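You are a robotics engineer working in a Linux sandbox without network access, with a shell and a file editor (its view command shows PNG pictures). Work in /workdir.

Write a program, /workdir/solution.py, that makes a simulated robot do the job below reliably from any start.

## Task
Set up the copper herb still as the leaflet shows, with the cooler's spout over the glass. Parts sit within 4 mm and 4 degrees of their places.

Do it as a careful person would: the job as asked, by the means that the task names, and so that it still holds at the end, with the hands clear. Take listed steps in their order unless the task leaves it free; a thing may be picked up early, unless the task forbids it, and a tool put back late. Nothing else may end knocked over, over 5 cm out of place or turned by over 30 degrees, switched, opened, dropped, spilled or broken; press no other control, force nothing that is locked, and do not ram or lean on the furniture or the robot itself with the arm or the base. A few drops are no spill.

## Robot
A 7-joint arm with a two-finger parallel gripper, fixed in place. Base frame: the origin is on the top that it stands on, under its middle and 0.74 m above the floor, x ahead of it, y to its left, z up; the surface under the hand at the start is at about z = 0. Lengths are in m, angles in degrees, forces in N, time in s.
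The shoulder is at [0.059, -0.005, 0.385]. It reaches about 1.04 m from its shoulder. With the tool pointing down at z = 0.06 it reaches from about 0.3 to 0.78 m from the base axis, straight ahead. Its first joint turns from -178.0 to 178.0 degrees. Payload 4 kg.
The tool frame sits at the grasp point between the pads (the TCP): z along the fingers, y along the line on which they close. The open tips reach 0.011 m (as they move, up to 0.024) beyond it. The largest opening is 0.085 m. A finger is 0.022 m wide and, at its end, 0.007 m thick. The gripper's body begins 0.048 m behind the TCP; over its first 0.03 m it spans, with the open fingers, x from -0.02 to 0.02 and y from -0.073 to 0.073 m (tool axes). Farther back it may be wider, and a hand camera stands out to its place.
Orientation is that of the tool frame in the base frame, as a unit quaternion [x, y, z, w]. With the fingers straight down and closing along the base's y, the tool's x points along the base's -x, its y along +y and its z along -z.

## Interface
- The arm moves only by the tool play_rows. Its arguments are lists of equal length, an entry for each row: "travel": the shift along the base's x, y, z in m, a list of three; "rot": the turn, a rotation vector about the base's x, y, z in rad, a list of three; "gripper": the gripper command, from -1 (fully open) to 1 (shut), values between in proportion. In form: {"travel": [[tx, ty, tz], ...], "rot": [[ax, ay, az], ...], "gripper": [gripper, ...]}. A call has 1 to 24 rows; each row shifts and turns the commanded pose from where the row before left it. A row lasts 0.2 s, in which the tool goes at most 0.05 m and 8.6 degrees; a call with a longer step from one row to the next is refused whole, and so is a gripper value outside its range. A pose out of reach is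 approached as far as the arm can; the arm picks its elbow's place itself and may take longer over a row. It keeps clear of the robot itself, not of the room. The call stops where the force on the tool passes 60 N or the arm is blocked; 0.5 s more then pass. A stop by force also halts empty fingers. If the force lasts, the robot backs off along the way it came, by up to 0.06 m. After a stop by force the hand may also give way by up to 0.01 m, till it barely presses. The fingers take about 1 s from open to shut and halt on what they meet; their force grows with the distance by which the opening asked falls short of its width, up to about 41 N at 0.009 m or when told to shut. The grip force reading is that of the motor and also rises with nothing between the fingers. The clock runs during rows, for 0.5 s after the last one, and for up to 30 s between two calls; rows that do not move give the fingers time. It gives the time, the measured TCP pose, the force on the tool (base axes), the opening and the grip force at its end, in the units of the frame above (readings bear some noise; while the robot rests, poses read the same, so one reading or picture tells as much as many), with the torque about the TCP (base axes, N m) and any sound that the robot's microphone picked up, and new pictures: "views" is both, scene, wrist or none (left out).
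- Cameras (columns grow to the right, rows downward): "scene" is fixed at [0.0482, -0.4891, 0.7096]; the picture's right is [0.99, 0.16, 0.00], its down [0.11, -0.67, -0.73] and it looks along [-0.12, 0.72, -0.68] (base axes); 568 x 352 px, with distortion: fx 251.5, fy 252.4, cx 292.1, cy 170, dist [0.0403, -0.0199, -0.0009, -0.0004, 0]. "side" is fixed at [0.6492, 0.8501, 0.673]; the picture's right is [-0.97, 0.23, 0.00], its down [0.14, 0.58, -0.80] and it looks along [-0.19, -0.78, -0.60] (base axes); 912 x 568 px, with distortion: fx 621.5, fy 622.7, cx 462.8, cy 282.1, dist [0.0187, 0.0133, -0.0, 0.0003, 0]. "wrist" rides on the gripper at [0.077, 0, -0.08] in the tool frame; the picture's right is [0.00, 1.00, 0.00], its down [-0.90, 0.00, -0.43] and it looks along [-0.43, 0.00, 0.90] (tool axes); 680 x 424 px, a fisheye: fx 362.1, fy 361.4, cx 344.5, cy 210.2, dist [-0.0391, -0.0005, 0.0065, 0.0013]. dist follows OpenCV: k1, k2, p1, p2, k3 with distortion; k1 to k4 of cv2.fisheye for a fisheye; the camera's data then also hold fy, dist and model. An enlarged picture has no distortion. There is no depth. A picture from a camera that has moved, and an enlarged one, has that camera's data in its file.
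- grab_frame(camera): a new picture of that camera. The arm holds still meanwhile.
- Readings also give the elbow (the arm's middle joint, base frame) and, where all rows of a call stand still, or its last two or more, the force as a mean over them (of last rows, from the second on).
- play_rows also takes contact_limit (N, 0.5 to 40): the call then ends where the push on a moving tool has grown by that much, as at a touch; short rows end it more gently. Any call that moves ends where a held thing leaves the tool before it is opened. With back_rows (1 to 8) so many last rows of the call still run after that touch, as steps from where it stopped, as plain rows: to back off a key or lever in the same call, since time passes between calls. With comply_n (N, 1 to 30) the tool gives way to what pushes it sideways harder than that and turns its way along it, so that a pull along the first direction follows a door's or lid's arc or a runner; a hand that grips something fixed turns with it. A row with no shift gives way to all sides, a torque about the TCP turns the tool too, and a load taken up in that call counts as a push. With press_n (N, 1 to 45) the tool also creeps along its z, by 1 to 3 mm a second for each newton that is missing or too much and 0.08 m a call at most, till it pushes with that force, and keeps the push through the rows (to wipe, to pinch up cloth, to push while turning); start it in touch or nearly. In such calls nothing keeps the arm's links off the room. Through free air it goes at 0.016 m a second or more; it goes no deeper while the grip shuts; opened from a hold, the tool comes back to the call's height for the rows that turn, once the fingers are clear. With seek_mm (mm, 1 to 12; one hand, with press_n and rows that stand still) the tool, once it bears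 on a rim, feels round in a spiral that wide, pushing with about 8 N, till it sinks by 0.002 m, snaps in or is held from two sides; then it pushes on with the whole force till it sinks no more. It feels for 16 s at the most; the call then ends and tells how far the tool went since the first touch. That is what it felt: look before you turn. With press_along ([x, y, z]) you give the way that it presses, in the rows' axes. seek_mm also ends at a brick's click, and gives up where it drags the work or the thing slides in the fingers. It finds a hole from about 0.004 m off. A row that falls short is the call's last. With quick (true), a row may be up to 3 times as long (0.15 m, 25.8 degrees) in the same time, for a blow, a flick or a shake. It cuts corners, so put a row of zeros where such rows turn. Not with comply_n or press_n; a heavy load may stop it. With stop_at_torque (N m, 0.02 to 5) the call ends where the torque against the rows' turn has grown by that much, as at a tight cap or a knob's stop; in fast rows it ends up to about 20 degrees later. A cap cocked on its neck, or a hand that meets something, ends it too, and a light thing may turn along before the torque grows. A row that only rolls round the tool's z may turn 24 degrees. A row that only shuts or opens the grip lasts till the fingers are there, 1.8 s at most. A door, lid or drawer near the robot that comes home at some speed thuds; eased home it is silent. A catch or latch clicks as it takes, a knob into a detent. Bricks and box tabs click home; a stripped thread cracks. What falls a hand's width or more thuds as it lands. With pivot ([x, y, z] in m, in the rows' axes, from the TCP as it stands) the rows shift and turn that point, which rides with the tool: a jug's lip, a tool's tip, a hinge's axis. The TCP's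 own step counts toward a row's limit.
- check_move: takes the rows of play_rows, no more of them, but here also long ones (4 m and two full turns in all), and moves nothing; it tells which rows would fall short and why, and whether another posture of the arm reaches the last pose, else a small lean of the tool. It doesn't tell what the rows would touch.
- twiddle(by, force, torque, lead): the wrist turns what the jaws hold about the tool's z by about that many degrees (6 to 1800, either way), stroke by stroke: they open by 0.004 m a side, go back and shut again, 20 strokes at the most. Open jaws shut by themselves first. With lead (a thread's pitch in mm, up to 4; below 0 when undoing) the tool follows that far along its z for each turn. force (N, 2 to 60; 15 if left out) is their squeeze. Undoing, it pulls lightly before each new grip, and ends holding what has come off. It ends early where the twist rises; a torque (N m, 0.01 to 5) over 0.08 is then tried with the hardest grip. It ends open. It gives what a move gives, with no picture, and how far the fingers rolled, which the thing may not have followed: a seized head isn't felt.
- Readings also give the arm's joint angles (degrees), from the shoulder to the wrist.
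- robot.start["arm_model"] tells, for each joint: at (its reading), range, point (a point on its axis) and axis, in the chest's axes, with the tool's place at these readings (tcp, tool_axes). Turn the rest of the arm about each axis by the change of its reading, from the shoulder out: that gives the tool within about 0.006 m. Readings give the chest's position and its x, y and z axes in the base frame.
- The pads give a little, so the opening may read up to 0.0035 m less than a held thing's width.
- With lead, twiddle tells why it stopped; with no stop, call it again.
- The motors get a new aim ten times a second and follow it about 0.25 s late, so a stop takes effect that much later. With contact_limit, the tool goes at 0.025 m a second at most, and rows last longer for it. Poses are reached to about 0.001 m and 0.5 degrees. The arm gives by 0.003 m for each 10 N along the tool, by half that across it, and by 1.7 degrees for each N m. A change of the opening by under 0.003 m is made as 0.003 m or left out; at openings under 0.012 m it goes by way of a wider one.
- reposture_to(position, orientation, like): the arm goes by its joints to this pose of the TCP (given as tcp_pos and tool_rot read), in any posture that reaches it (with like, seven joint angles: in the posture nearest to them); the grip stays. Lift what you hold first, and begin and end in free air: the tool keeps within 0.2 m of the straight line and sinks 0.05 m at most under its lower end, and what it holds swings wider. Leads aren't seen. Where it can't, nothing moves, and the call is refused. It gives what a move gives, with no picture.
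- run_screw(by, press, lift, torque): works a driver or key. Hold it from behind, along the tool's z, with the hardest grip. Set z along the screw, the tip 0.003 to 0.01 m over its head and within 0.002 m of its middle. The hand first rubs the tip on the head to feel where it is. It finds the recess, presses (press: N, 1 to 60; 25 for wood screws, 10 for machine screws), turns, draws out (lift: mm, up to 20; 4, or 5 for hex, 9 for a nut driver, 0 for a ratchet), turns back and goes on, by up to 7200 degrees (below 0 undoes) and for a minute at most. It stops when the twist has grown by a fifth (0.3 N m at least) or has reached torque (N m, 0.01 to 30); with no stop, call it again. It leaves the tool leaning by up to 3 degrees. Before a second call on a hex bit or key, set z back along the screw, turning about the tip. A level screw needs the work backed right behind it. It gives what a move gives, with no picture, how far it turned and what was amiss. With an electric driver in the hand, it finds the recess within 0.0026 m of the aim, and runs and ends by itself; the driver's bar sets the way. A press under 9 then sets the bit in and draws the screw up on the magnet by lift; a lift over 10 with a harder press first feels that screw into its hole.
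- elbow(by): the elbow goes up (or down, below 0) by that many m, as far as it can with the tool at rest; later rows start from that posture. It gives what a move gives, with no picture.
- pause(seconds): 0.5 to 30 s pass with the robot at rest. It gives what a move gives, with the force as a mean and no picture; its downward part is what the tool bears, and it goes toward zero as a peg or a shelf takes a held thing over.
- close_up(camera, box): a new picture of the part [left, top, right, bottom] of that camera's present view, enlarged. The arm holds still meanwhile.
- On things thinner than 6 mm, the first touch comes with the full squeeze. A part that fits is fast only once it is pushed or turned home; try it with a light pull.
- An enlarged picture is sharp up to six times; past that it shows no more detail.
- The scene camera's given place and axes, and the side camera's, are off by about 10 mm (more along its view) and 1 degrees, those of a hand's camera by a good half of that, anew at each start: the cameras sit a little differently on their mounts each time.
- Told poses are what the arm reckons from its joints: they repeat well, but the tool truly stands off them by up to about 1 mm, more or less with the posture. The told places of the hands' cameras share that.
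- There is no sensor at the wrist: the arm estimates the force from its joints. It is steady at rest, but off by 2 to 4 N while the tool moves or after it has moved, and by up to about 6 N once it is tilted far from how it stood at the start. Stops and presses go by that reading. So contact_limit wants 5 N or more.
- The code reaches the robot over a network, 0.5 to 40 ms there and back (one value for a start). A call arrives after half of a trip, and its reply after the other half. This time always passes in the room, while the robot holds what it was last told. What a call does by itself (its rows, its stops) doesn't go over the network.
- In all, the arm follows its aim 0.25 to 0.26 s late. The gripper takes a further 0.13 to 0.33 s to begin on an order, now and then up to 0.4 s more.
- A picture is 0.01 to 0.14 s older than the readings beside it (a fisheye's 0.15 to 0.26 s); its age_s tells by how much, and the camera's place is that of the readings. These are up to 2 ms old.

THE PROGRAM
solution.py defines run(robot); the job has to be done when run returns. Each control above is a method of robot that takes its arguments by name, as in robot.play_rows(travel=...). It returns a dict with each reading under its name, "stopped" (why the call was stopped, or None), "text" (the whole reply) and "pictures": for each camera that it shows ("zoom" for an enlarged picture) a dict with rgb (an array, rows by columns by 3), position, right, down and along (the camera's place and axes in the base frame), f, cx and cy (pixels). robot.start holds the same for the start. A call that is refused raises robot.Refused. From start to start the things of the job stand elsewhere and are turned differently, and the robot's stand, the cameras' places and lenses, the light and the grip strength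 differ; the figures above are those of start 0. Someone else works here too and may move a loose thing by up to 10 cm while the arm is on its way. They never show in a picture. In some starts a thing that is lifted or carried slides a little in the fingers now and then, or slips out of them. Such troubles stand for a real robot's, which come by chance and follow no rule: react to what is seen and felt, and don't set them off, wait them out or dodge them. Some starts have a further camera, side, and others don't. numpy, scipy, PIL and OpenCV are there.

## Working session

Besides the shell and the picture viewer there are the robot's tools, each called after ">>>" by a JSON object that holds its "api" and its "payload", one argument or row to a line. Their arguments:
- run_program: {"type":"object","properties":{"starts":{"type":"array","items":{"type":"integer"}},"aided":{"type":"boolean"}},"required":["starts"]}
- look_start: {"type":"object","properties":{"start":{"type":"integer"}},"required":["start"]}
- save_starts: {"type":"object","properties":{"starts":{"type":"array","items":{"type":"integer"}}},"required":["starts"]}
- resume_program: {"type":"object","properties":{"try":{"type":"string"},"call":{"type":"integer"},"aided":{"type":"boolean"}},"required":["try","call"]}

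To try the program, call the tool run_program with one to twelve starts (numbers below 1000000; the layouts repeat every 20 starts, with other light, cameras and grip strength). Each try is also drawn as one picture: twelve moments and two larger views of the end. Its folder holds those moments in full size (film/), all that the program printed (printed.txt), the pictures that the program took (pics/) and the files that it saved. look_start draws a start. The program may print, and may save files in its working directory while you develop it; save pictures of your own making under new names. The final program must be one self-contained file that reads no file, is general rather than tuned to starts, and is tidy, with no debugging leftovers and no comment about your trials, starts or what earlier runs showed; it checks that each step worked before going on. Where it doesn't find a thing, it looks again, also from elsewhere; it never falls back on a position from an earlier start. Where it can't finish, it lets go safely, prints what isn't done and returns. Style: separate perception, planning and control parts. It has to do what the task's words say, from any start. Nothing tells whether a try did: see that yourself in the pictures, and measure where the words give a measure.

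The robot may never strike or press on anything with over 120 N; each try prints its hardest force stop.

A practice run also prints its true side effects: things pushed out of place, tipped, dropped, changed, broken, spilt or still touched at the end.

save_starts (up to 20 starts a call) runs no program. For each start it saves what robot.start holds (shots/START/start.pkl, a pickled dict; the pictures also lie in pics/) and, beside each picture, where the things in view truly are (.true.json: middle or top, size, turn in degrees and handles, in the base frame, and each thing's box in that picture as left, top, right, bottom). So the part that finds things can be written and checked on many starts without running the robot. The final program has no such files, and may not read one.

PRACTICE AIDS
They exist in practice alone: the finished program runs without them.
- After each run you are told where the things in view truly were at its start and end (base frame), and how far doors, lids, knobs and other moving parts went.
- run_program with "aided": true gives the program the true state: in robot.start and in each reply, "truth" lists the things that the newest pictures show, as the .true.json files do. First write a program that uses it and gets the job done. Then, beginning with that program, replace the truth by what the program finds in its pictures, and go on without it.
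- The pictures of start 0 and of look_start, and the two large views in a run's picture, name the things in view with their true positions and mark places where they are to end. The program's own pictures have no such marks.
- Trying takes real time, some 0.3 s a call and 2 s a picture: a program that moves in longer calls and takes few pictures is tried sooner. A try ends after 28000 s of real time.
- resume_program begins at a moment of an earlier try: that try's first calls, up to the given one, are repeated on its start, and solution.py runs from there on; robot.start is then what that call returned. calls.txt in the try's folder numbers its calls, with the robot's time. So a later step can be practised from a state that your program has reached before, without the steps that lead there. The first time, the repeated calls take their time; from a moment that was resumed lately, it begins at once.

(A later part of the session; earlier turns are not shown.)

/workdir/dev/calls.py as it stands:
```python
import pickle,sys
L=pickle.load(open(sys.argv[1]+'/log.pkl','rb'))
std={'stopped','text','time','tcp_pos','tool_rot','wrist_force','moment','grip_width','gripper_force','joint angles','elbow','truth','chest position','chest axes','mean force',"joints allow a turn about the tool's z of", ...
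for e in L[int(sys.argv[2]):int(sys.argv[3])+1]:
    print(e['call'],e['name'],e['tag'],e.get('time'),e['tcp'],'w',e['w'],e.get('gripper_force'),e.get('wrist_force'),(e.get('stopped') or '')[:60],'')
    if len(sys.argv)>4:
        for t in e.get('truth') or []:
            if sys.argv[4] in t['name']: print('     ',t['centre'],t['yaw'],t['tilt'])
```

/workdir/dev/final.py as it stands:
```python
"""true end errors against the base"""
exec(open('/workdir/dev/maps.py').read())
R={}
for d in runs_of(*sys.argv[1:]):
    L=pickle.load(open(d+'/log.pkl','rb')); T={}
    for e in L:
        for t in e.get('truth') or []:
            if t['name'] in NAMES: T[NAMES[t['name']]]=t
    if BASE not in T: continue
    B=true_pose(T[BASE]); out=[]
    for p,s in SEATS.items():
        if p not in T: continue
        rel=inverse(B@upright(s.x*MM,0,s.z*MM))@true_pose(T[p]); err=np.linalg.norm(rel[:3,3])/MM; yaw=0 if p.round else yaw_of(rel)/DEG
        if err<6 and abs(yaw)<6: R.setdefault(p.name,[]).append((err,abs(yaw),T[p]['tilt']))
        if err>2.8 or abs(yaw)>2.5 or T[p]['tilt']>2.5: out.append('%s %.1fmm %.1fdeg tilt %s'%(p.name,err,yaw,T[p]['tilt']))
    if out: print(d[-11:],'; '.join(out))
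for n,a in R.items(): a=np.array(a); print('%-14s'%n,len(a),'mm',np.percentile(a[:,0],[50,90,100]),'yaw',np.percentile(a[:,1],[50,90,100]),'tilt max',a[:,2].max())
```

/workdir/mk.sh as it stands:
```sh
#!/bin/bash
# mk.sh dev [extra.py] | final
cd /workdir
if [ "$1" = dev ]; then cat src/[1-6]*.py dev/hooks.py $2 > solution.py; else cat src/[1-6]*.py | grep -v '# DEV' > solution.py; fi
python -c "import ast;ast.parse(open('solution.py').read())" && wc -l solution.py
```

>>> {"api": "run_program", "payload": {
  "starts": [2,13,17],
  "aided": true
}}

```text
start 2: the program ran to its end; ended at 1300 s after 607 calls; force stops 0; side effects: none; picture: runs/044_start2/film.png
truly, at the start (base frame, m): still base middle [0.162, -0.462, 0.058], turned -1.0 degrees; spirit burner middle [0.203, -0.046, 0.02], turned 12.0 degrees; iron pot stand middle [0.161, -0.232, 0.029], turned -23.0 degrees; copper still pot middle [0.378, -0.146, 0.047], turned 4.0 degrees; herb basket middle [0.392, 0.017, 0.022], turned 71.0 degrees; copper onion dome middle [0.155, -0.705, 0.044], turned 13.0 degrees; liqueur glass middle [0.315, -0.673, 0.034], turned 113.0 degrees; copper cooler middle [0.157, -0.581, 0.053], turned 172.0 degrees; swan neck pipe middle [0.426, -0.385, 0.074], turned -89.0 degrees; pipe rest middle [0.426, -0.385, 0.04], turned -89.0 degrees; leaflet middle [0.605, -0.419, 0.133], turned -81.0 degrees
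truly, at the end (base frame, m): still base middle [0.162, -0.462, 0.058], turned -1.0 degrees; spirit burner middle [0.072, -0.459, 0.035], turned -95.0 degrees; iron pot stand middle [0.073, -0.459, 0.044], turned -25.0 degrees; copper still pot middle [0.072, -0.459, 0.113], turned -56.0 degrees; herb basket middle [0.072, -0.458, 0.154], turned 147.0 degrees; copper onion dome middle [0.071, -0.458, 0.21], turned 17.0 degrees; liqueur glass middle [0.274, -0.465, 0.049], turned 67.0 degrees; copper cooler middle [0.227, -0.463, 0.153], turned 0.0 degrees; swan neck pipe middle [0.138, -0.46, 0.249], turned -2.0 degrees; pipe rest middle [0.426, -0.385, 0.04], turned -89.0 degrees
#301 Setback: the pipe is not where it should be.
#336 The cooler seems to be out of place.
#336 The dome seems to be out of place.
#422 Setback: the cooler is not where it should be.

start 13: the program ran to its end; ended at 805 s after 410 calls; force stops 0; side effects: none; picture: runs/044_start13/film.png
truly, at the start (base frame, m): still base middle [0.412, -0.146, 0.058], turned 51.0 degrees; spirit burner middle [0.189, -0.018, 0.02], turned 179.0 degrees; iron pot stand middle [0.185, 0.226, 0.029], turned 57.0 degrees; copper still pot middle [0.371, 0.128, 0.047], turned -44.0 degrees; herb basket middle [0.277, 0.291, 0.022], turned 96.0 degrees; copper onion dome middle [0.635, -0.358, 0.044], turned 63.0 degrees; liqueur glass middle [0.562, -0.193, 0.034], turned -16.0 degrees; copper cooler middle [0.677, -0.139, 0.053], turned -125.0 degrees; swan neck pipe middle [0.535, 0.053, 0.074], turned -44.0 degrees
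truly, at the end (base frame, m): still base middle [0.412, -0.146, 0.058], turned 51.0 degrees; spirit burner middle [0.355, -0.216, 0.035], turned 110.0 degrees; iron pot stand middle [0.355, -0.216, 0.044], turned 19.0 degrees; copper still pot middle [0.356, -0.216, 0.113], turned -59.0 degrees; herb basket middle [0.356, -0.216, 0.154], turned -84.0 degrees; copper onion dome middle [0.356, -0.216, 0.21], turned 68.0 degrees; liqueur glass middle [0.483, -0.06, 0.049], turned 5.0 degrees; copper cooler middle [0.454, -0.096, 0.153], turned 51.0 degrees; swan neck pipe middle [0.398, -0.164, 0.249], turned 51.0 degrees; pipe rest middle [0.535, 0.054, 0.04], turned -43.0 degrees
#295 Setback: the dome is not where it was.

start 17: the program ran to its end; ended at 1762 s after 784 calls; force stops 0; side effects: none; picture: runs/044_start17/film.png
truly, at the start (base frame, m): still base middle [0.496, 0.152, 0.058], turned 74.0 degrees; spirit burner middle [0.328, 0.298, 0.02], turned 75.0 degrees; iron pot stand middle [0.18, 0.23, 0.029], turned -108.0 degrees; copper still pot middle [0.269, 0.412, 0.047], turned 6.0 degrees; herb basket middle [0.101, 0.338, 0.022], turned 177.0 degrees; copper onion dome middle [0.734, 0.315, 0.044], turned -112.0 degrees; liqueur glass middle [0.72, 0.167, 0.034], turned -172.0 degrees; copper cooler middle [0.615, 0.449, 0.053], turned 175.0 degrees; swan neck pipe middle [0.455, 0.429, 0.074], turned -5.0 degrees; pipe rest middle [0.455, 0.429, 0.04], turned -5.0 degrees; leaflet middle [0.437, 0.598, 0.133], turned 1.0 degrees; ball of twine middle [-0.09, 0.38, 0.035], turned 0.0 degrees
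truly, at the end (base frame, m): still base middle [0.496, 0.152, 0.058], turned 74.0 degrees; spirit burner middle [0.472, 0.065, 0.035], turned 28.0 degrees; iron pot stand middle [0.471, 0.066, 0.044], turned -170.0 degrees; copper still pot middle [0.471, 0.066, 0.113], turned -39.0 degrees; herb basket middle [0.471, 0.066, 0.154], turned 82.0 degrees; copper onion dome middle [0.471, 0.066, 0.21], turned -177.0 degrees; liqueur glass middle [0.527, 0.26, 0.049], turned 153.0 degrees; copper cooler middle [0.515, 0.215, 0.153], turned 74.0 degrees; swan neck pipe middle [0.49, 0.13, 0.249], turned 74.0 degrees; pipe rest middle [0.456, 0.43, 0.04], turned -5.0 degrees; leaflet middle [0.437, 0.598, 0.133], turned 1.0 degrees
#133 Setback: the pot slipped out of the fingers.
#198 The pot has to be pushed clear.
#271 The pot has to be pushed clear.
#408 Setback: the pot slipped out of the fingers.
#477 Setback: the herb basket slipped out of the fingers.
#659 Setback: the dome is not where it was.
```

```bash
cd /workdir && sed -n '/FAKED/,$p' runs/044_start2/log.txt | cut -c1-150 | head -40; echo; grep -E 'tight|plan pot|push|access|PRINT [ST]|found' runs/044_start17/log.txt | cut -c1-150 | head -40
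```

```text
#265 t511 FAKED
#265 t511 tight pipe 22.1
#275 t544 plan pipe cost 7.6 depth 12 lean 0>0 tool 24>24 
#282 t556 hover pipe e0.47 c0.88 n264 lean 0.0 err [-0.2 -0.4  0.3] yaw -0.4 tilt 0
#285 t562 open pipe e0.44 c0.93 n250 lean 0.0 err [ 0.  -0.7  0.7] yaw -0.2 tilt 0
#288 t565 shut pipe e0.42 c0.94 n157 lean 0.0 err [-0.1 -0.8  0.6] yaw -0.2 tilt 0
#293 t574    hand kept 87 free 84 clarity 66 [-0.2  0.6  0.8] [ 1.6 -1.3 -1. ]
#293 t574 above pipe e0.55 c0.97 n158 lean 0.3 err [-0.1 -0.5  0.8] yaw 0.4 tilt 0 change [ 0.  -0.   0.1] [ 0.  -0.1 -0. ]
#295 t576 under still base e0.65 c1.00 n180 lean 0.0 err [-0.1  0.4  0. ] yaw -0.3 tilt 0 change [ 0.5 -0.1  0. ] [ 0.  0. -0.]
#295 t576 under dome e0.20 c0.14 n55 lean 0.0 err [-204.  -179.7  166.2] yaw 0.0 tilt 0 change [ 1.  -0.8  0. ] [0. 0. 0.]
#295 t576 under cooler e0.42 c1.00 n261 lean 0.0 err [ 0.1 -0.7  0.6] yaw 0.3 tilt 0 change [ 0.6 -0.6  0. ] [0. 0. 0.]
#297 t581 touch pipe [-0.6 -0.4  0.3] [-0.7  1.5  2.2] True
#301 t587 done pipe e0.10 c0.72 n265 lean 0.0 err [ 36.2 -13.8  29.4] yaw 5.1 tilt 27
#301 t587 PRINT Setback: the pipe is not where it should be.
#315 t614 PRINT       pipe 101 [(0.09, 0.18, 0.47, 94), (0.09, 0.18, 0.48, 94), (0.06, 0.14, 0.29, 60), (0.06, 0.11, 0.3, 3), (0.06, 0.14, 0.49, 94)]
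#315 t614 cand pipe e0.18 c0.47 n409 lean 94.0 err [-1.3  0.5  1.4] yaw -0.3 tilt 94
#327 t670 found pipe e0.48 c0.90 n1021 lean 95.1 err [-0.9  0.1  1. ] yaw 0.3 tilt 94
#336 t685 review cooler e0.08 c0.00 n942 lean 2.7 err [ 180.3 -226.9  132. ] yaw -145.7 tilt 90 change [-4.2  0.  -0. ] [ 1.6 -2.2 -2. ]
#336 t685    hand spout e0.18 c0.00 n66
#336 t685 PRINT The cooler seems to be out of place.
#336 t685 review dome e0.08 c0.00 n739 lean 1.4 err [-204.8 -178.5  168.3] yaw 0.0 tilt 0 change [-0.1  0.1  2.2] [-1.2 -0.5 -0. ]
#336 t685 PRINT The dome seems to be out of place.
#336 t685 review herb basket e0.54 c0.71 n827 lean 0.2 err [-0.6  0.9  0.1] yaw 0.0 tilt 0 change [-0.7 -0.4 -0.4] [ 0.   0.1 -0. ]
#336 t685 review pot e0.55 c1.00 n787 lean 0.2 err [-0.9  0.5 -0.3] yaw 0.0 tilt 0 change [-0.2 -0.9 -0.5] [0.1 0.2 0. ]
#336 t685 review pot stand e0.37 c0.97 n479 lean 0.7 err [-1.2  0.5  0.5] yaw 0.0 tilt 0 change [-0.2 -0.4 -0. ] [ 0.7 -0.1 -0. ]
#336 t685 review glass e0.32 c0.68 n519 lean 0.2 err [0.2 0.5 0.1] yaw 0.0 tilt 0 change [-0.1 -0.1 -0.2] [ 0.2 -0.1 -0. ]
#336 t685 review spirit burner e0.00 c0.00 n0 lean 0.0 err [-0.6  0.3  0.3] yaw 0.0 tilt 0 change [0. 0. 0.] [0. 0. 0.]
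#336 t685 review still base e0.46 c0.99 n1572 lean 0.0 err [-0.5  0.8  0. ] yaw -0.4 tilt 0 change [0.  0.3 0. ] [ 0.  0. -0.]
#352 t718 PRINT       dome 66 [(0.45, 0.42, 0.93, 0), (0.09, 0.18, 0.86, 120), (0.09, 0.12, 0.84, 120), (0.08, 0.16, 0.86, 120), (0.08, 0.11, 0.85, 12
#352 t718 cand dome e0.42 c0.93 n390 lean 0.0 err [-0.6  0.5  0. ] yaw 0.0 tilt 0
#352 t718 found dome e0.42 c0.93 n390 lean 0.0 err [-0.6  0.5  0. ] yaw 0.0 tilt 0
#366 t758 PRINT       cooler 66 [(0.3, 0.42, 0.98, 90), (0.25, 0.43, 0.98, 90), (0.21, 0.4, 0.98, 90), (0.21, 0.42, 0.98, 90), (0.08, 0.14, 0.12, 90)]
#366 t758 cand cooler e0.40 c0.98 n320 lean 90.0 err [ 13.3  -9.6 -12.5] yaw -1.4 tilt 90
#378 t790 found cooler e0.00 c0.00 n0 lean 89.5 err [ 13.  -10.4 -12.3] yaw 6.0 tilt 90
#378 t790 cand cooler e0.31 c0.98 n326 lean 90.0 err [41.8  6.  24.8] yaw 179.9 tilt 90
#389 t813 found cooler e0.29 c0.99 n998 lean 89.9 err [41.5  4.9 25.4] yaw 179.4 tilt 90
#389 t813 plan dome cost 0.2 depth 9 lean 0>0 tool 12>12 
#394 t822 hover dome e0.46 c0.87 n239 lean 0.0 err [-0.9  0.1 -0.1] yaw 0.0 tilt 0
#397 t828 open dome e0.47 c0.86 n225 lean 0.0 err [-0.6 -0.   0.2] yaw 0.0 tilt 0
#400 t830 shut dome e0.45 c0.85 n173 lean 0.0 err [0.2 0.  0.4] yaw 0.0 tilt 0

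#38 t62 found pot e0.34 c0.99 n1238 lean 0.0 err [-0.6  1.4  0. ] yaw 0.0 tilt 0
#38 t62 found dome e0.30 c0.88 n562 lean 0.0 err [0.7 1.8 0. ] yaw 0.0 tilt 0
#38 t62 found cooler e0.24 c0.92 n1252 lean 0.0 err [0.9 1.4 0. ] yaw 0.6 tilt 0
#38 t62 found pipe e0.33 c0.91 n784 lean 0.0 err [0.7 1.4 0. ] yaw 0.4 tilt 0
#38 t62 found pot stand e0.26 c0.39 n1961 lean 0.0 err [-0.6  1.   0. ] yaw 0.0 tilt 0
#38 t62 found herb basket e0.33 c0.71 n568 lean 0.0 err [-0.9  2.1  0. ] yaw 0.0 tilt 0
#38 t62 found spirit burner e0.43 c0.92 n697 lean 0.0 err [-0.4  1.6  0. ] yaw 0.0 tilt 0
#38 t62 found glass e0.32 c0.72 n629 lean 0.0 err [0.7 1.6 0. ] yaw 0.0 tilt 0
#87 t161 plan pot stand cost 1.2 depth 8 lean 0>0 tool 24>24 
#112 t210 plan pot cost 2.5 depth 7 lean 0>0 tool 34>34 
#133 t260 PRINT Setback: the pot slipped out of the fingers.
#160 t328 found pot e0.55 c0.99 n723 lean 117.2 err [-0.4  1.1  0.3] yaw 0.0 tilt 117
#174 t359 tight pot None
#184 t397 access pot 1000.0 180.50092032240934
#184 t397 tight pipe None
#198 t445 PRINT The pot has to be pushed clear.
#206 t472 push pot [-47.2  -0.8   1.6] [-40.   0.   0.] False
#237 t552 found pot e0.54 c0.97 n723 lean 116.9 err [-0.4  0.9  0.4] yaw 0.0 tilt 117
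#249 t578 tight pot None
#259 t617 access pot 1000.0 29.41413324889718
#259 t617 tight pipe None
#271 t661 PRINT The pot has to be pushed clear.
#282 t702 push pot [ 44.1 -76.3   0. ] [ 40.  -69.3   0. ] False
#316 t791 found pot e0.51 c0.95 n775 lean 117.8 err [-0.3  0.5 -0.1] yaw 0.0 tilt 118
#326 t811 tight pot 32.2
#339 t854 plan pot cost 47.2 depth 0 lean 118>118 tool 30>13 
#363 t911 plan pot cost 13.1 depth 0 lean 118>0 tool 43>75 
#390 t969 plan pot cost 2.6 depth 7 lean 0>0 tool 0>0 
#408 t1009 PRINT Setback: the pot slipped out of the fingers.
#425 t1041 found pot e0.38 c0.99 n1113 lean 0.0 err [-0.2  1.2  0. ] yaw 0.0 tilt 0
#434 t1070 plan pot cost 0.5 depth 7 lean 0>0 tool 12>12 
#461 t1122 REFUSED reposture_to it found no way there; nothing moved
#477 t1153 PRINT Setback: the herb basket slipped out of the fingers.
#494 t1187 found herb basket e0.34 c0.78 n855 lean 0.0 err [-0.7  1.2  0. ] yaw 0.0 tilt 0
#506 t1220 REFUSED reposture_to it found no way there; nothing moved
#595 t1384 tight dome 31.8
#659 t1495 PRINT Setback: the dome is not where it was.
#672 t1522 found dome e0.39 c0.89 n303 lean 0.0 err [-0.9  1.6  0. ] yaw 0.0 tilt 0
#684 t1552 found pipe e0.39 c0.91 n685 lean 0.0 err [0.7 0.9 0. ] yaw 0.4 tilt 0
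#696 t1595 tight dome 22.5
```

```bash
cd /workdir && rm -rf src_ctx10b && cp -r src src_ctx10b && ./mk.sh dev
```

```text
2370 solution.py
```

>>> {"api": "run_program", "payload": {
  "starts": [136,137,138,139,140,141,142,143,144,145,146,147],
  "aided": true
}}

```text
start 136: the program ran to its end; ended at 703 s after 399 calls; force stops 0; side effects: none; picture: runs/045_start136/film.png
truly, at the start (base frame, m): still base middle [0.567, 0.154, 0.058], turned 97.0 degrees; spirit burner middle [0.368, 0.163, 0.02], turned 161.0 degrees; iron pot stand middle [0.182, 0.274, 0.029], turned -93.0 degrees; copper still pot middle [0.323, 0.387, 0.047], turned -175.0 degrees; herb basket middle [0.191, 0.406, 0.022], turned -21.0 degrees; copper onion dome middle [0.858, 0.218, 0.044], turned -21.0 degrees; liqueur glass middle [0.741, 0.254, 0.034], turned 13.0 degrees; copper cooler middle [0.691, 0.445, 0.053], turned 95.0 degrees; swan neck pipe middle [0.533, 0.4, 0.074], turned 13.0 degrees
truly, at the end (base frame, m): still base middle [0.567, 0.154, 0.058], turned 97.0 degrees; spirit burner middle [0.579, 0.064, 0.035], turned 154.0 degrees; iron pot stand middle [0.579, 0.064, 0.044], turned -101.0 degrees; copper still pot middle [0.578, 0.064, 0.113], turned 139.0 degrees; herb basket middle [0.578, 0.063, 0.154], turned 103.0 degrees; copper onion dome middle [0.578, 0.064, 0.21], turned 25.0 degrees; liqueur glass middle [0.553, 0.264, 0.049], turned -40.0 degrees; copper cooler middle [0.56, 0.218, 0.153], turned 96.0 degrees; swan neck pipe middle [0.57, 0.131, 0.249], turned 97.0 degrees
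#58 Setback: the spirit burner slipped out of the fingers.

start 137: the program ran to its end; ended at 572 s after 292 calls; force stops 0; side effects: none; picture: runs/045_start137/film.png
truly, at the start (base frame, m): still base middle [0.496, 0.152, 0.058], turned 74.0 degrees; spirit burner middle [0.328, 0.298, 0.02], turned 75.0 degrees; iron pot stand middle [0.18, 0.23, 0.029], turned -108.0 degrees; copper still pot middle [0.269, 0.412, 0.047], turned 6.0 degrees; herb basket middle [0.101, 0.338, 0.022], turned 177.0 degrees; copper onion dome middle [0.734, 0.315, 0.044], turned -112.0 degrees; liqueur glass middle [0.72, 0.167, 0.034], turned -172.0 degrees; copper cooler middle [0.615, 0.449, 0.053], turned 175.0 degrees; swan neck pipe middle [0.455, 0.429, 0.074], turned -5.0 degrees
truly, at the end (base frame, m): still base middle [0.496, 0.152, 0.058], turned 74.0 degrees; spirit burner middle [0.471, 0.065, 0.035], turned 29.0 degrees; iron pot stand middle [0.472, 0.064, 0.044], turned -156.0 degrees; copper still pot middle [0.472, 0.065, 0.113], turned -84.0 degrees; herb basket middle [0.471, 0.065, 0.154], turned 163.0 degrees; copper onion dome middle [0.472, 0.064, 0.21], turned -172.0 degrees; liqueur glass middle [0.528, 0.259, 0.049], turned -146.0 degrees; copper cooler middle [0.515, 0.214, 0.153], turned 73.0 degrees; swan neck pipe middle [0.491, 0.129, 0.249], turned 74.0 degrees
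#75 Setback: the glass is not where it should be.

start 138: the program ran to its end; ended at 580 s after 295 calls; force stops 0; side effects: none; picture: runs/045_start138/film.png
truly, at the start (base frame, m): still base middle [0.447, -0.142, 0.058], turned -20.0 degrees; spirit burner middle [0.191, -0.067, 0.02], turned -113.0 degrees; iron pot stand middle [0.331, 0.063, 0.029], turned 41.0 degrees; copper still pot middle [0.461, 0.142, 0.047], turned -44.0 degrees; herb basket middle [0.27, 0.318, 0.022], turned 33.0 degrees; copper onion dome middle [0.757, -0.315, 0.044], turned -61.0 degrees; liqueur glass middle [0.589, -0.311, 0.034], turned 99.0 degrees; copper cooler middle [0.708, -0.106, 0.053], turned 142.0 degrees; swan neck pipe middle [0.573, 0.021, 0.074], turned -37.0 degrees; pipe rest middle [0.573, 0.021, 0.04], turned -37.0 degrees; leaflet middle [0.744, 0.153, 0.133], turned -50.0 degrees
truly, at the end (base frame, m): still base middle [0.447, -0.142, 0.058], turned -20.0 degrees; spirit burner middle [0.363, -0.11, 0.035], turned 151.0 degrees; iron pot stand middle [0.362, -0.11, 0.044], turned 9.0 degrees; copper still pot middle [0.363, -0.11, 0.113], turned -63.0 degrees; herb basket middle [0.364, -0.109, 0.154], turned 75.0 degrees; copper onion dome middle [0.364, -0.109, 0.21], turned 60.0 degrees; liqueur glass middle [0.551, -0.181, 0.049], turned 109.0 degrees; copper cooler middle [0.509, -0.165, 0.153], turned -20.0 degrees; swan neck pipe middle [0.427, -0.133, 0.249], turned -21.0 degrees

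start 139: the program ran to its end; ended at 549 s after 286 calls; force stops 0; side effects: none; picture: runs/045_start139/film.png
truly, at the start (base frame, m): still base middle [0.5, -0.21, 0.058], turned 180.0 degrees; spirit burner middle [0.913, -0.233, 0.02], turned -170.0 degrees; iron pot stand middle [0.743, -0.136, 0.029], turned 175.0 degrees; copper still pot middle [0.665, -0.343, 0.047], turned 0.0 degrees; herb basket middle [0.781, -0.247, 0.022], turned -19.0 degrees; copper onion dome middle [0.165, -0.298, 0.044], turned 28.0 degrees; liqueur glass middle [0.284, -0.261, 0.034], turned -46.0 degrees; copper cooler middle [0.267, -0.072, 0.053], turned 117.0 degrees; swan neck pipe middle [0.458, -0.352, 0.074], turned 170.0 degrees; pipe rest middle [0.458, -0.352, 0.04], turned 170.0 degrees; leaflet middle [0.535, -0.543, 0.133], turned -174.0 degrees
truly, at the end (base frame, m): still base middle [0.5, -0.21, 0.058], turned 180.0 degrees; spirit burner middle [0.59, -0.21, 0.035], turned 85.0 degrees; iron pot stand middle [0.59, -0.209, 0.044], turned 161.0 degrees; copper still pot middle [0.59, -0.209, 0.113], turned 15.0 degrees; herb basket middle [0.59, -0.21, 0.154], turned -4.0 degrees; copper onion dome middle [0.591, -0.21, 0.21], turned 103.0 degrees; liqueur glass middle [0.387, -0.21, 0.049], turned -41.0 degrees; copper cooler middle [0.435, -0.21, 0.153], turned -180.0 degrees; swan neck pipe middle [0.524, -0.21, 0.249], turned 180.0 degrees; pipe rest middle [0.458, -0.352, 0.04], turned 170.0 degrees
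#78 Setback: the glass is not where it should be.

start 140: the program ran to its end; ended at 651 s after 321 calls; force stops 0; side effects: none; picture: runs/045_start140/film.png
truly, at the start (base frame, m): still base middle [0.355, 0.136, 0.058], turned 127.0 degrees; spirit burner middle [0.512, 0.245, 0.02], turned -6.0 degrees; iron pot stand middle [0.684, 0.347, 0.029], turned -154.0 degrees; copper still pot middle [0.68, 0.142, 0.047], turned -151.0 degrees; herb basket middle [0.811, 0.286, 0.022], turned -132.0 degrees; copper onion dome middle [0.153, -0.149, 0.044], turned 145.0 degrees; liqueur glass middle [0.231, -0.259, 0.034], turned 147.0 degrees; copper cooler middle [0.391, -0.158, 0.053], turned -104.0 degrees; swan neck pipe middle [0.546, -0.008, 0.074], turned -136.0 degrees; pipe rest middle [0.546, -0.008, 0.04], turned -136.0 degrees
truly, at the end (base frame, m): still base middle [0.355, 0.136, 0.058], turned 127.0 degrees; spirit burner middle [0.409, 0.064, 0.035], turned -29.0 degrees; iron pot stand middle [0.409, 0.064, 0.044], turned -101.0 degrees; copper still pot middle [0.409, 0.064, 0.113], turned -150.0 degrees; herb basket middle [0.409, 0.064, 0.154], turned 123.0 degrees; copper onion dome middle [0.409, 0.064, 0.21], turned -110.0 degrees; liqueur glass middle [0.288, 0.226, 0.049], turned 79.0 degrees; copper cooler middle [0.317, 0.189, 0.153], turned 127.0 degrees; swan neck pipe middle [0.369, 0.119, 0.249], turned 127.0 degrees
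#156 Setback: the pot is not where it should be.

start 141: the program ran to its end; ended at 616 s after 324 calls; force stops 0; side effects: none; picture: runs/045_start141/film.png
truly, at the start (base frame, m): still base middle [0.299, 0.001, 0.058], turned 60.0 degrees; spirit burner middle [0.554, 0.139, 0.02], turned 75.0 degrees; iron pot stand middle [0.611, 0.263, 0.029], turned -143.0 degrees; copper still pot middle [0.536, -0.019, 0.047], turned -136.0 degrees; herb basket middle [0.632, 0.075, 0.022], turned -156.0 degrees; copper onion dome middle [0.051, -0.191, 0.044], turned 127.0 degrees; liqueur glass middle [0.07, -0.302, 0.034], turned -25.0 degrees; copper cooler middle [0.261, -0.303, 0.053], turned -10.0 degrees; swan neck pipe middle [0.383, -0.192, 0.074], turned -165.0 degrees; leaflet middle [0.578, -0.338, 0.133], turned -140.0 degrees; pipe rest middle [0.383, -0.192, 0.04], turned -165.0 degrees
truly, at the end (base frame, m): still base middle [0.299, 0.001, 0.058], turned 60.0 degrees; spirit burner middle [0.254, -0.078, 0.035], turned 45.0 degrees; iron pot stand middle [0.254, -0.078, 0.044], turned -97.0 degrees; copper still pot middle [0.253, -0.078, 0.113], turned 149.0 degrees; herb basket middle [0.254, -0.078, 0.154], turned 132.0 degrees; copper onion dome middle [0.253, -0.078, 0.21], turned -173.0 degrees; liqueur glass middle [0.356, 0.096, 0.049], turned 109.0 degrees; copper cooler middle [0.332, 0.057, 0.153], turned 60.0 degrees; swan neck pipe middle [0.288, -0.02, 0.249], turned 60.0 degrees; pipe rest middle [0.383, -0.192, 0.04], turned -165.0 degrees
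#170 Setback: the herb basket is not where it should be.

start 142: the program ran to its end; ended at 566 s after 293 calls; force stops 0; side effects: none; picture: runs/045_start142/film.png
truly, at the start (base frame, m): still base middle [0.162, -0.462, 0.058], turned -1.0 degrees; spirit burner middle [0.203, -0.046, 0.02], turned 12.0 degrees; iron pot stand middle [0.161, -0.232, 0.029], turned -23.0 degrees; copper still pot middle [0.378, -0.146, 0.047], turned 4.0 degrees; herb basket middle [0.392, 0.017, 0.022], turned 71.0 degrees; copper onion dome middle [0.155, -0.705, 0.044], turned 13.0 degrees; liqueur glass middle [0.315, -0.673, 0.034], turned 113.0 degrees; copper cooler middle [0.157, -0.581, 0.053], turned 172.0 degrees; swan neck pipe middle [0.426, -0.385, 0.074], turned -89.0 degrees
truly, at the end (base frame, m): still base middle [0.162, -0.462, 0.058], turned -1.0 degrees; spirit burner middle [0.073, -0.46, 0.035], turned -110.0 degrees; iron pot stand middle [0.073, -0.461, 0.044], turned -68.0 degrees; copper still pot middle [0.073, -0.46, 0.113], turned -55.0 degrees; herb basket middle [0.074, -0.459, 0.154], turned 176.0 degrees; copper onion dome middle [0.073, -0.459, 0.21], turned 13.0 degrees; liqueur glass middle [0.275, -0.466, 0.049], turned 67.0 degrees; copper cooler middle [0.228, -0.464, 0.153], turned -2.0 degrees; swan neck pipe middle [0.14, -0.461, 0.249], turned -2.0 degrees
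#110 Setback: the hand didn't get through (stopped in row 17: the force on the tool changed by as much as was asked; the commanded pose now lies on the row's line, as far along as the tool got).

start 143: the program ran to its end; ended at 621 s after 317 calls; force stops 0; side effects: none; picture: runs/045_start143/film.png
truly, at the start (base frame, m): still base middle [0.429, -0.228, 0.058], turned 35.0 degrees; spirit burner middle [0.431, -0.008, 0.02], turned -43.0 degrees; iron pot stand middle [0.317, 0.062, 0.029], turned 100.0 degrees; copper still pot middle [0.532, 0.072, 0.047], turned -55.0 degrees; herb basket middle [0.366, 0.2, 0.022], turned 147.0 degrees; copper onion dome middle [0.748, -0.403, 0.044], turned -125.0 degrees; liqueur glass middle [0.58, -0.282, 0.034], turned -156.0 degrees; copper cooler middle [0.758, -0.225, 0.053], turned -92.0 degrees; swan neck pipe middle [0.644, -0.098, 0.074], turned -60.0 degrees
truly, at the end (base frame, m): still base middle [0.429, -0.228, 0.058], turned 35.0 degrees; spirit burner middle [0.355, -0.28, 0.035], turned -82.0 degrees; iron pot stand middle [0.354, -0.28, 0.044], turned 45.0 degrees; copper still pot middle [0.354, -0.28, 0.113], turned -55.0 degrees; herb basket middle [0.355, -0.28, 0.154], turned -95.0 degrees; copper onion dome middle [0.356, -0.28, 0.21], turned -50.0 degrees; liqueur glass middle [0.52, -0.164, 0.049], turned -129.0 degrees; copper cooler middle [0.482, -0.19, 0.153], turned 35.0 degrees; swan neck pipe middle [0.41, -0.241, 0.249], turned 35.0 degrees
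#97 Setback: the glass slipped out of the fingers.

start 144: the program ran to its end; ended at 581 s after 298 calls; force stops 0; side effects: none; picture: runs/045_start144/film.png
truly, at the start (base frame, m): still base middle [0.464, 0.184, 0.058], turned 39.0 degrees; spirit burner middle [0.663, 0.203, 0.02], turned -30.0 degrees; iron pot stand middle [0.797, 0.429, 0.029], turned 139.0 degrees; copper still pot middle [0.75, 0.135, 0.047], turned -132.0 degrees; herb basket middle [0.699, 0.341, 0.022], turned -19.0 degrees; copper onion dome middle [0.298, -0.137, 0.044], turned -101.0 degrees; liqueur glass middle [0.366, -0.023, 0.034], turned 10.0 degrees; copper cooler middle [0.471, -0.151, 0.053], turned 170.0 degrees; swan neck pipe middle [0.577, 0.013, 0.074], turned -150.0 degrees; pipe rest middle [0.577, 0.013, 0.04], turned -150.0 degrees; leaflet middle [0.756, -0.129, 0.133], turned -136.0 degrees; lid middle [0.544, -0.375, 0.167], turned -135.0 degrees; glass storage jar middle [0.544, -0.375, 0.082], turned -135.0 degrees; funnel middle [0.382, -0.339, 0.063], turned -115.0 degrees
truly, at the end (base frame, m): still base middle [0.464, 0.184, 0.058], turned 39.0 degrees; spirit burner middle [0.395, 0.126, 0.035], turned -96.0 degrees; iron pot stand middle [0.394, 0.126, 0.044], turned 27.0 degrees; copper still pot middle [0.395, 0.126, 0.113], turned 168.0 degrees; herb basket middle [0.394, 0.126, 0.154], turned -122.0 degrees; copper onion dome middle [0.395, 0.127, 0.21], turned -57.0 degrees; liqueur glass middle [0.551, 0.255, 0.049], turned 49.0 degrees; copper cooler middle [0.515, 0.226, 0.153], turned 40.0 degrees; swan neck pipe middle [0.447, 0.169, 0.249], turned 39.0 degrees
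#153 Setback: the herb basket is not where it should be.

start 145: the program ran to its end; ended at 551 s after 302 calls; force stops 0; side effects: none; picture: runs/045_start145/film.png
truly, at the start (base frame, m): still base middle [0.547, 0.222, 0.058], turned 1.0 degrees; spirit burner middle [0.264, 0.337, 0.02], turned -33.0 degrees; iron pot stand middle [0.288, 0.155, 0.029], turned 157.0 degrees; copper still pot middle [0.384, 0.391, 0.047], turned 4.0 degrees; herb basket middle [0.1, 0.29, 0.022], turned 83.0 degrees; copper onion dome middle [0.885, 0.353, 0.044], turned 51.0 degrees; liqueur glass middle [0.73, 0.108, 0.034], turned 58.0 degrees; copper cooler middle [0.75, 0.336, 0.053], turned 99.0 degrees; swan neck pipe middle [0.602, 0.34, 0.074], turned -4.0 degrees
truly, at the end (base frame, m): still base middle [0.547, 0.222, 0.058], turned 1.0 degrees; spirit burner middle [0.458, 0.222, 0.035], turned -62.0 degrees; iron pot stand middle [0.457, 0.22, 0.044], turned 140.0 degrees; copper still pot middle [0.457, 0.221, 0.113], turned -11.0 degrees; herb basket middle [0.456, 0.22, 0.154], turned 26.0 degrees; copper onion dome middle [0.457, 0.22, 0.21], turned 5.0 degrees; liqueur glass middle [0.659, 0.224, 0.049], turned 74.0 degrees; copper cooler middle [0.613, 0.224, 0.153], turned 0.0 degrees; swan neck pipe middle [0.525, 0.222, 0.249], turned 2.0 degrees; pipe rest middle [0.602, 0.34, 0.04], turned -4.0 degrees
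#278 The cooler seems to be out of place.

start 146: the program ran to its end; ended at 2695 s after 1140 calls; force stops 0; side effects: none; picture: runs/045_start146/film.png
truly, at the start (base frame, m): still base middle [0.165, 0.322, 0.058], turned 124.0 degrees; spirit burner middle [0.352, 0.652, 0.02], turned -157.0 degrees; iron pot stand middle [0.126, 0.562, 0.029], turned 179.0 degrees; copper still pot middle [0.41, 0.53, 0.047], turned -170.0 degrees; herb basket middle [0.269, 0.592, 0.022], turned -89.0 degrees; copper onion dome middle [0.216, -0.074, 0.044], turned 28.0 degrees; liqueur glass middle [0.429, 0.33, 0.034], turned -70.0 degrees; copper cooler middle [0.356, 0.1, 0.053], turned -25.0 degrees; swan neck pipe middle [0.35, 0.301, 0.074], turned -90.0 degrees
truly, at the end (base frame, m): still base middle [0.165, 0.322, 0.058], turned 124.0 degrees; spirit burner middle [0.214, 0.248, 0.035], turned -114.0 degrees; iron pot stand middle [0.214, 0.248, 0.044], turned 139.0 degrees; copper still pot middle [0.215, 0.248, 0.113], turned 111.0 degrees; herb basket middle [0.215, 0.247, 0.154], turned -133.0 degrees; copper onion dome middle [0.215, 0.247, 0.21], turned 120.0 degrees; liqueur glass middle [0.103, 0.416, 0.049], turned 88.0 degrees; copper cooler middle [0.128, 0.377, 0.153], turned 124.0 degrees; swan neck pipe middle [0.178, 0.304, 0.249], turned 124.0 degrees; pipe rest middle [0.35, 0.301, 0.04], turned -90.0 degrees
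#65 Setback: the spirit burner slipped out of the fingers.
#216 Setback: the arm can't bring the spirit burner to its place.
#310 Setback: the spirit burner slipped out of the fingers.
#378 Setback: the spirit burner slipped out of the fingers.
#448 Setback: the spirit burner slipped out of the fingers.
#579 Setback: the spirit burner slipped out of the fingers.
#644 Setback: the glass slipped out of the fingers.
#729 Setback: the glass is not where it should be.
#789 Setback: the glass slipped out of the fingers.
#886 Setback: the glass slipped out of the fingers.

start 147: the program ran to its end; ended at 595 s after 294 calls; force stops 0; side effects: none; picture: runs/045_start147/film.png
truly, at the start (base frame, m): still base middle [0.331, -0.157, 0.058], turned 69.0 degrees; spirit burner middle [0.235, 0.357, 0.02], turned -150.0 degrees; iron pot stand middle [0.169, 0.218, 0.029], turned 128.0 degrees; copper still pot middle [0.408, 0.19, 0.047], turned -48.0 degrees; herb basket middle [0.302, 0.262, 0.022], turned -65.0 degrees; copper onion dome middle [0.672, -0.271, 0.044], turned -167.0 degrees; liqueur glass middle [0.623, -0.111, 0.034], turned -20.0 degrees; copper cooler middle [0.506, -0.308, 0.053], turned -81.0 degrees; swan neck pipe middle [0.521, -0.006, 0.074], turned -62.0 degrees; pipe rest middle [0.521, -0.006, 0.04], turned -62.0 degrees
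truly, at the end (base frame, m): still base middle [0.331, -0.157, 0.058], turned 69.0 degrees; spirit burner middle [0.298, -0.241, 0.035], turned -111.0 degrees; iron pot stand middle [0.298, -0.241, 0.044], turned 92.0 degrees; copper still pot middle [0.299, -0.241, 0.113], turned -123.0 degrees; herb basket middle [0.299, -0.24, 0.154], turned -50.0 degrees; copper onion dome middle [0.299, -0.241, 0.21], turned -137.0 degrees; liqueur glass middle [0.37, -0.052, 0.049], turned -56.0 degrees; copper cooler middle [0.354, -0.096, 0.153], turned 70.0 degrees; swan neck pipe middle [0.323, -0.178, 0.249], turned 70.0 degrees
```

```bash
cd /workdir && python dev/final.py 045; grep -E 'plan |PRINT S|found|shut |hand kept|above' runs/045_start146/log.txt | sed -n '9,70p' | cut -c1-140
```

```text
spirit burner  12 mm [1.07 1.64 1.85] yaw [0. 0. 0.] tilt max 0.0
glass          12 mm [1.22 2.15 2.28] yaw [0. 0. 0.] tilt max 0.0
pot stand      12 mm [1.19 1.45 1.69] yaw [0. 0. 0.] tilt max 0.0
pot            12 mm [0.97 1.44 1.66] yaw [0. 0. 0.] tilt max 0.0
herb basket    12 mm [1.06 2.37 2.72] yaw [0. 0. 0.] tilt max 0.0
dome           12 mm [0.91 1.73 2.72] yaw [0. 0. 0.] tilt max 0.0
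cooler         12 mm [0.87 1.37 1.63] yaw [0.5 1.  1. ] tilt max 0.0
pipe           12 mm [0.88 1.71 1.82] yaw [0. 1. 1.] tilt max 0.0
#46 t83 found glass e0.28 c0.71 n890 lean 0.0 err [ 0.2 -0.5  0. ] yaw 0.0 tilt 0
#46 t83 plan spirit burner cost 2.0 depth 8 lean 0>0 tool 24>24 
#58 t129 shut spirit burner e0.54 c0.78 n170 lean 0.0 err [-0.  -0.4  0.6] yaw 0.0 tilt 0
#65 t150 PRINT Setback: the spirit burner slipped out of the fingers.
#91 t218 found spirit burner e0.00 c0.00 n0 lean 134.9 err [ 0.6 -2.4 -8.7] yaw 0.0 tilt 0
#101 t240 found spirit burner e0.00 c0.00 n0 lean 87.5 err [ 3.6 -9.9 -5.1] yaw 0.0 tilt 0
#113 t267 found spirit burner e0.06 c0.56 n552 lean 136.7 err [ 8.1 -0.1 -6.8] yaw 0.0 tilt 0
#123 t290 found spirit burner e0.00 c0.00 n0 lean 94.8 err [-2.  -1.3 -2.4] yaw 0.0 tilt 0
#141 t327 REFUSED reposture_to it found no way there; nothing moved
#161 t351 found spirit burner e0.41 c0.41 n742 lean 0.0 err [-1.1 -0.6  0. ] yaw 0.0 tilt 0
#163 t376 REFUSED reposture_to it found no way there; nothing moved
#184 t434 plan spirit burner cost 57.3 depth 0 lean 0>0 tool 30>30 
#199 t490 shut spirit burner e0.48 c0.73 n110 lean 0.0 err [-0.1 -0.8  0.3] yaw 0.0 tilt 0
#204 t503    hand kept 4 free 20 clarity 52 [4.9 1.8 2.2] [-0.4  1.3 -0. ]
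#204 t503 above spirit burner e0.58 c0.86 n175 lean 58.2 err [ 0.6 -1.  -0.2] yaw 0.0 tilt 58 change [ 0.5  0.  -6.1] [-0.2 58.2  0.1]
#210 t514    hand kept 105 free 105 clarity 52 [-0.   0.  -0.1] [-0.   0.2 -0. ]
#210 t514 above spirit burner e0.60 c0.81 n175 lean 89.8 err [0.9 0.1 0.6] yaw 0.0 tilt 89 change [ 0. -0.  0.] [ 0.  -0.  -0.1]
#216 t524 PRINT Setback: the arm can't bring the spirit burner to its place.
#237 t582 REFUSED reposture_to it found no way there; nothing moved
#244 t597 found spirit burner e0.49 c0.83 n655 lean 89.8 err [ 0.6 -0.4  0.3] yaw 0.0 tilt 90
#249 t610 REFUSED reposture_to it found no way there; nothing moved
#267 t660 plan spirit burner cost 25.5 depth 0 lean 90>0 tool 33>60 
#280 t699 shut spirit burner e0.48 c1.00 n209 lean 89.8 err [ 0.8 -0.6  0.1] yaw 0.0 tilt 90
#284 t708    hand kept 125 free 126 clarity 101 [0. 0. 0.] [ 0.3 -0.3 -0.1]
#284 t708 above spirit burner e0.60 c0.96 n207 lean 0.3 err [1.  0.4 0.9] yaw 0.0 tilt 0 change [-0. -0. -0.] [-0.   0.1 -0. ]
#292 t719 plan spirit burner cost 2.4 depth 8 lean 0>0 tool 34>34 
#304 t745 shut spirit burner e0.52 c0.46 n170 lean 0.0 err [0.2 1.  0.6] yaw 0.0 tilt 0
#310 t762 PRINT Setback: the spirit burner slipped out of the fingers.
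#318 t780 REFUSED reposture_to it found no way there; nothing moved
#327 t809 REFUSED reposture_to it found no way there; nothing moved
#337 t832 REFUSED reposture_to it found no way there; nothing moved
#340 t836 found spirit burner e0.53 c0.91 n599 lean 139.5 err [0.3 0.  1.5] yaw 0.0 tilt 139
#341 t841 REFUSED reposture_to it found no way there; nothing moved
#352 t890 REFUSED reposture_to it found no way there; nothing moved
#361 t905 plan spirit burner cost 72.9 depth 0 lean 139>90 tool 40>30 
#363 t939 REFUSED reposture_to it found no way there; nothing moved
#373 t955 shut spirit burner e0.47 c0.63 n180 lean 139.5 err [0.3 1.8 0.8] yaw 0.0 tilt 139
#378 t968 PRINT Setback: the spirit burner slipped out of the fingers.
#399 t1019 REFUSED reposture_to it found no way there; nothing moved
#407 t1032 found spirit burner e0.50 c0.75 n538 lean 139.6 err [0.2 0.5 1.1] yaw 0.0 tilt 139
#416 t1055 REFUSED reposture_to it found no way there; nothing moved
#426 t1097 REFUSED reposture_to it found no way there; nothing moved
#429 t1100 plan spirit burner cost 90.8 depth 0 lean 140>90 tool 56>0 
#442 t1158 shut spirit burner e0.59 c0.44 n103 lean 139.6 err [0.3 0.8 0.9] yaw 0.0 tilt 139
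#448 t1173 PRINT Setback: the spirit burner slipped out of the fingers.
#450 t1183 REFUSED reposture_to it found no way there; nothing moved
#474 t1231 found spirit burner e0.52 c0.96 n574 lean 139.4 err [0.2 0.3 1.3] yaw 0.0 tilt 139
#491 t1301 REFUSED reposture_to it found no way there; nothing moved
#494 t1303 plan spirit burner cost 134.0 depth 0 lean 139>90 tool 31>45 
#496 t1339 REFUSED reposture_to it found no way there; nothing moved
#506 t1354 shut spirit burner e0.52 c0.66 n156 lean 139.4 err [-0.1  0.3  1.3] yaw 0.0 tilt 139
#511 t1369    hand kept 89 free 89 clarity 82 [-0.2 -0.1 -0.1] [-0.4  0.8 -0.1]
#511 t1369 above spirit burner e0.57 c0.76 n157 lean 90.4 err [-0.5 -0.2  0.7] yaw 0.0 tilt 90 change [-0.  0.  0.] [-0.   0.   0.2]
#531 t1422 plan spirit burner cost 22.6 depth 0 lean 90>0 tool 46>44 
#544 t1460 shut spirit burner e0.52 c0.44 n170 lean 90.0 err [-0.   0.4  0.2] yaw 0.0 tilt 90
#549 t1472    hand kept 12 free 98 clarity 88 [ 0.6 -1.  -2.7] [-6.2 -3.7  0.3]
#549 t1472 above spirit burner e0.54 c0.45 n181 lean 7.5 err [-0.7  0.3  0.5] yaw 0.0 tilt 7 change [-1.4 -0.  -2.8] [-0.2  7.4  0.3]
#552 t1475    hand kept 95 free 95 clarity 88 [-0.   0.   0.1] [-0.1 -0.1  0.1]
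#552 t1475 above spirit burner e0.52 c0.48 n182 lean 0.0 err [-0.4  0.5  0.2] yaw 0.0 tilt 0 change [-0.  0.  0.] [-0.  0.  0.]
#560 t1486 plan spirit burner cost 3.0 depth 8 lean 0>0 tool 12>12 
#573 t1510 shut spirit burner e0.56 c0.81 n171 lean 0.0 err [0.4 0.2 0.7] yaw 0.0 tilt 0
#579 t1525 PRINT Setback: the spirit burner slipped out of the fingers.
```

```bash
cd /workdir && grep -E '^#(10[0-9]|11[0-9]|12[0-9]) ' runs/045_start142/log.txt | cut -c1-150; grep -E '^#(25|26|27|28|29)[0-9] ' runs/045_start145/log.txt | grep -E 'cooler|spout' | cut -c1-150
```

```text
#105 t210 hover pot stand e0.52 c0.76 n807 lean 0.0 err [0.2 0.3 0.7] yaw 0.0 tilt 0
#110 t225 PRINT Setback: the hand didn't get through (stopped in row 17: the force on the tool changed by as much as was asked; the commanded pose now
#123 t250 PRINT       pot stand 65 [(0.23, 0.3, 0.66, 0), (0.04, 0.09, 0.3, 90), (0.04, 0.09, 0.3, 90), (0.03, 0.09, 0.22, 90), (0.03, 0.08, 0.29, 90)
#123 t250 cand pot stand e0.30 c0.66 n2187 lean 0.0 err [1.  0.3 0. ] yaw 0.0 tilt 0
#123 t250 found pot stand e0.30 c0.66 n2187 lean 0.0 err [1.  0.3 0. ] yaw 0.0 tilt 0
#123 t250 plan pot stand cost 0.9 depth 8 lean 0>0 tool 12>12 
#128 t278 hover pot stand e0.53 c0.76 n799 lean 0.0 err [-0.3  0.   0.7] yaw 0.0 tilt 0
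#252 t460 under cooler e0.34 c0.79 n260 lean 0.0 err [ 1.1 -0.1  0.3] yaw 0.6 tilt 0 change [0.4 0.7 0. ] [ 0.   0.  -0.2]
#278 t499 review cooler e0.43 c0.89 n820 lean 0.3 err [ 0.4 -0.5 -0.2] yaw 0.4 tilt 0 change [-0.3  0.3 -0.6] [ 0.3  0.2 -0.4]
#278 t499    hand spout e0.19 c0.45 n55
#278 t499 PRINT The cooler seems to be out of place.
#292 t528 PRINT       cooler 66 [(0.08, 0.33, 0.93, 0), (0.07, 0.33, 0.93, 0), (0.07, 0.12, 0.83, 0), (0.06, 0.13, 0.31, 90), (0.06, 0.11, 0.4, 90)]
#292 t528 cand cooler e0.31 c0.93 n694 lean 0.0 err [ 1.5 -0.7  0.3] yaw 0.7 tilt 0
```

```bash
cd /workdir && for r in "54 63" "302 308" "371 376" "571 577"; do python dev/calls.py runs/045_start146 $r | grep play_rows | cut -c1-190; echo; done; grep -E 'glass' runs/045_start146/log.txt | grep -E 'plan |PRINT S|found|shut |above' | cut -c1-140
```

```text
56 play_rows open spirit burner 127.8 [0.3488, 0.6511, 0.0356] w 0.0481 26.9 [-0.2, 1.1, 1.0]  
59 play_rows shut spirit burner 130.3 [0.3489, 0.6509, 0.0593] w 0.0481 26.1 [-0.5, 0.5, -3.5]  
60 play_rows shut spirit burner 135.8 [0.2725, 0.3836, 0.0746] w 0.0481 26.4 [0.1, 0.2, -1.6]  
61 play_rows shut spirit burner 138.7 [0.2156, 0.2505, 0.0774] w 0.0363 0.6 [-1.3, 1.9, 0.2] stopped in row 13: the held thing left the tool; the command 
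63 play_rows shut spirit burner 143.1 [0.2157, 0.2508, 0.0777] w 0.064 0.1 [-1.1, 1.5, -0.2]  

302 play_rows open spirit burner 743.9 [-0.0345, 0.4033, 0.0359] w 0.0473 26.5 [1.2, -0.4, 1.0]  
305 play_rows shut spirit burner 746.4 [-0.0345, 0.4029, 0.0605] w 0.0473 26.4 [-1.4, -0.6, -1.5]  
306 play_rows shut spirit burner 750.7 [0.1214, 0.2716, 0.1519] w 0.0269 0.6 [-0.6, 2.4, 0.7] stopped in row 19: the held thing left the tool; the command 
308 play_rows shut spirit burner 755.0 [0.1216, 0.2718, 0.1517] w 0.064 0.0 [-0.5, 2.3, 0.7]  

371 play_rows open spirit burner 953.9 [0.0212, 0.2509, 0.0373] w 0.0473 26.7 [-0.4, 0.1, -1.5]  
374 play_rows shut spirit burner 956.4 [0.0214, 0.2506, 0.0629] w 0.0359 0.9 [-0.8, -0.8, -0.2] stopped in row 4: the held thing left the tool; the commande 
376 play_rows shut spirit burner 961.1 [0.0202, 0.2527, 0.0661] w 0.0645 0.0 [-0.3, -1.1, -1.5]  

571 play_rows open spirit burner 1508.8 [0.262, 0.4679, 0.0346] w 0.0481 27.1 [-0.5, -0.7, 1.0]  
574 play_rows shut spirit burner 1511.5 [0.2616, 0.4681, 0.0596] w 0.0481 26.0 [-0.7, 0.2, -0.2]  
575 play_rows shut spirit burner 1513.1 [0.2552, 0.4018, 0.0657] w 0.0141 0.7 [-0.6, 0.9, -1.6] stopped in row 5: the held thing left the tool; the commande 
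577 play_rows shut spirit burner 1517.4 [0.2553, 0.4017, 0.0655] w 0.064 0.0 [-0.7, 0.2, -1.3]  

#46 t83 found glass e0.28 c0.71 n890 lean 0.0 err [ 0.2 -0.5  0. ] yaw 0.0 tilt 0
#627 t1625 plan glass cost 2.0 depth 6 lean 0>0 tool 12>12 
#638 t1642 shut glass e0.30 c1.00 n134 lean 0.0 err [-0.3 -0.8  0.5] yaw 0.0 tilt 0
#644 t1657 PRINT Setback: the glass slipped out of the fingers.
#668 t1716 found glass e0.30 c0.72 n866 lean 86.1 err [-0.1 -0.7  0.1] yaw 0.0 tilt 86
#694 t1801 plan glass cost 49.2 depth 0 lean 86>86 tool 16>4 
#705 t1851 shut glass e0.27 c0.61 n301 lean 86.1 err [-0.1  0.1  0.5] yaw 0.0 tilt 87
#709 t1858 above glass e0.29 c0.57 n301 lean 87.0 err [-0.6 -0.3  0.7] yaw 0.0 tilt 87 change [ 0.1  0.  -0.2] [-0.1  1.1  0.1]
#717 t1869 plan glass cost 12.0 depth 0 lean 86>0 tool 32>54 
#729 t1896 PRINT Setback: the glass is not where it should be.
#759 t1978 found glass e0.35 c0.75 n978 lean 86.1 err [-0.1  0.4  0.7] yaw 0.0 tilt 86
#772 t2007 plan glass cost 17.0 depth 0 lean 86>0 tool 32>54 
#783 t2029 shut glass e0.33 c0.65 n271 lean 86.1 err [0.1 0.6 1.1] yaw 0.0 tilt 87
#789 t2044 PRINT Setback: the glass slipped out of the fingers.
#819 t2113 found glass e0.31 c0.80 n978 lean 86.1 err [ 0.1 -0.1  0.3] yaw 0.0 tilt 86
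#841 t2162 plan glass cost 17.1 depth 0 lean 86>0 tool 22>64 
#855 t2192 shut glass e0.33 c0.58 n290 lean 86.1 err [-0.4 -1.   0.2] yaw 0.0 tilt 87
#859 t2200 above glass e0.40 c0.71 n288 lean 0.3 err [ 0.5 -1.3  1.1] yaw 0.0 tilt 1 change [-0.1 -0.   0.3] [-0.   0.2 -0. ]
#867 t2211 plan glass cost 1.2 depth 6 lean 0>0 tool 12>12 
#880 t2238 shut glass e0.41 c0.73 n279 lean 0.0 err [1.1 0.5 0.8] yaw 0.0 tilt 0
#886 t2253 PRINT Setback: the glass slipped out of the fingers.
#910 t2318 found glass e0.39 c0.52 n652 lean 0.0 err [-0.1 -0.7  0. ] yaw 0.0 tilt 0
#922 t2343 plan glass cost 6.8 depth 6 lean 0>0 tool 34>34 
#933 t2361 shut glass e0.33 c0.70 n259 lean 0.0 err [0.2 1.1 0.3] yaw 0.0 tilt 0
#938 t2370 above glass e0.29 c0.80 n259 lean 0.3 err [-0.8  0.   0.1] yaw 0.0 tilt 0 change [ 0. -0.  0.] [-0.1 -0.   0. ]
```

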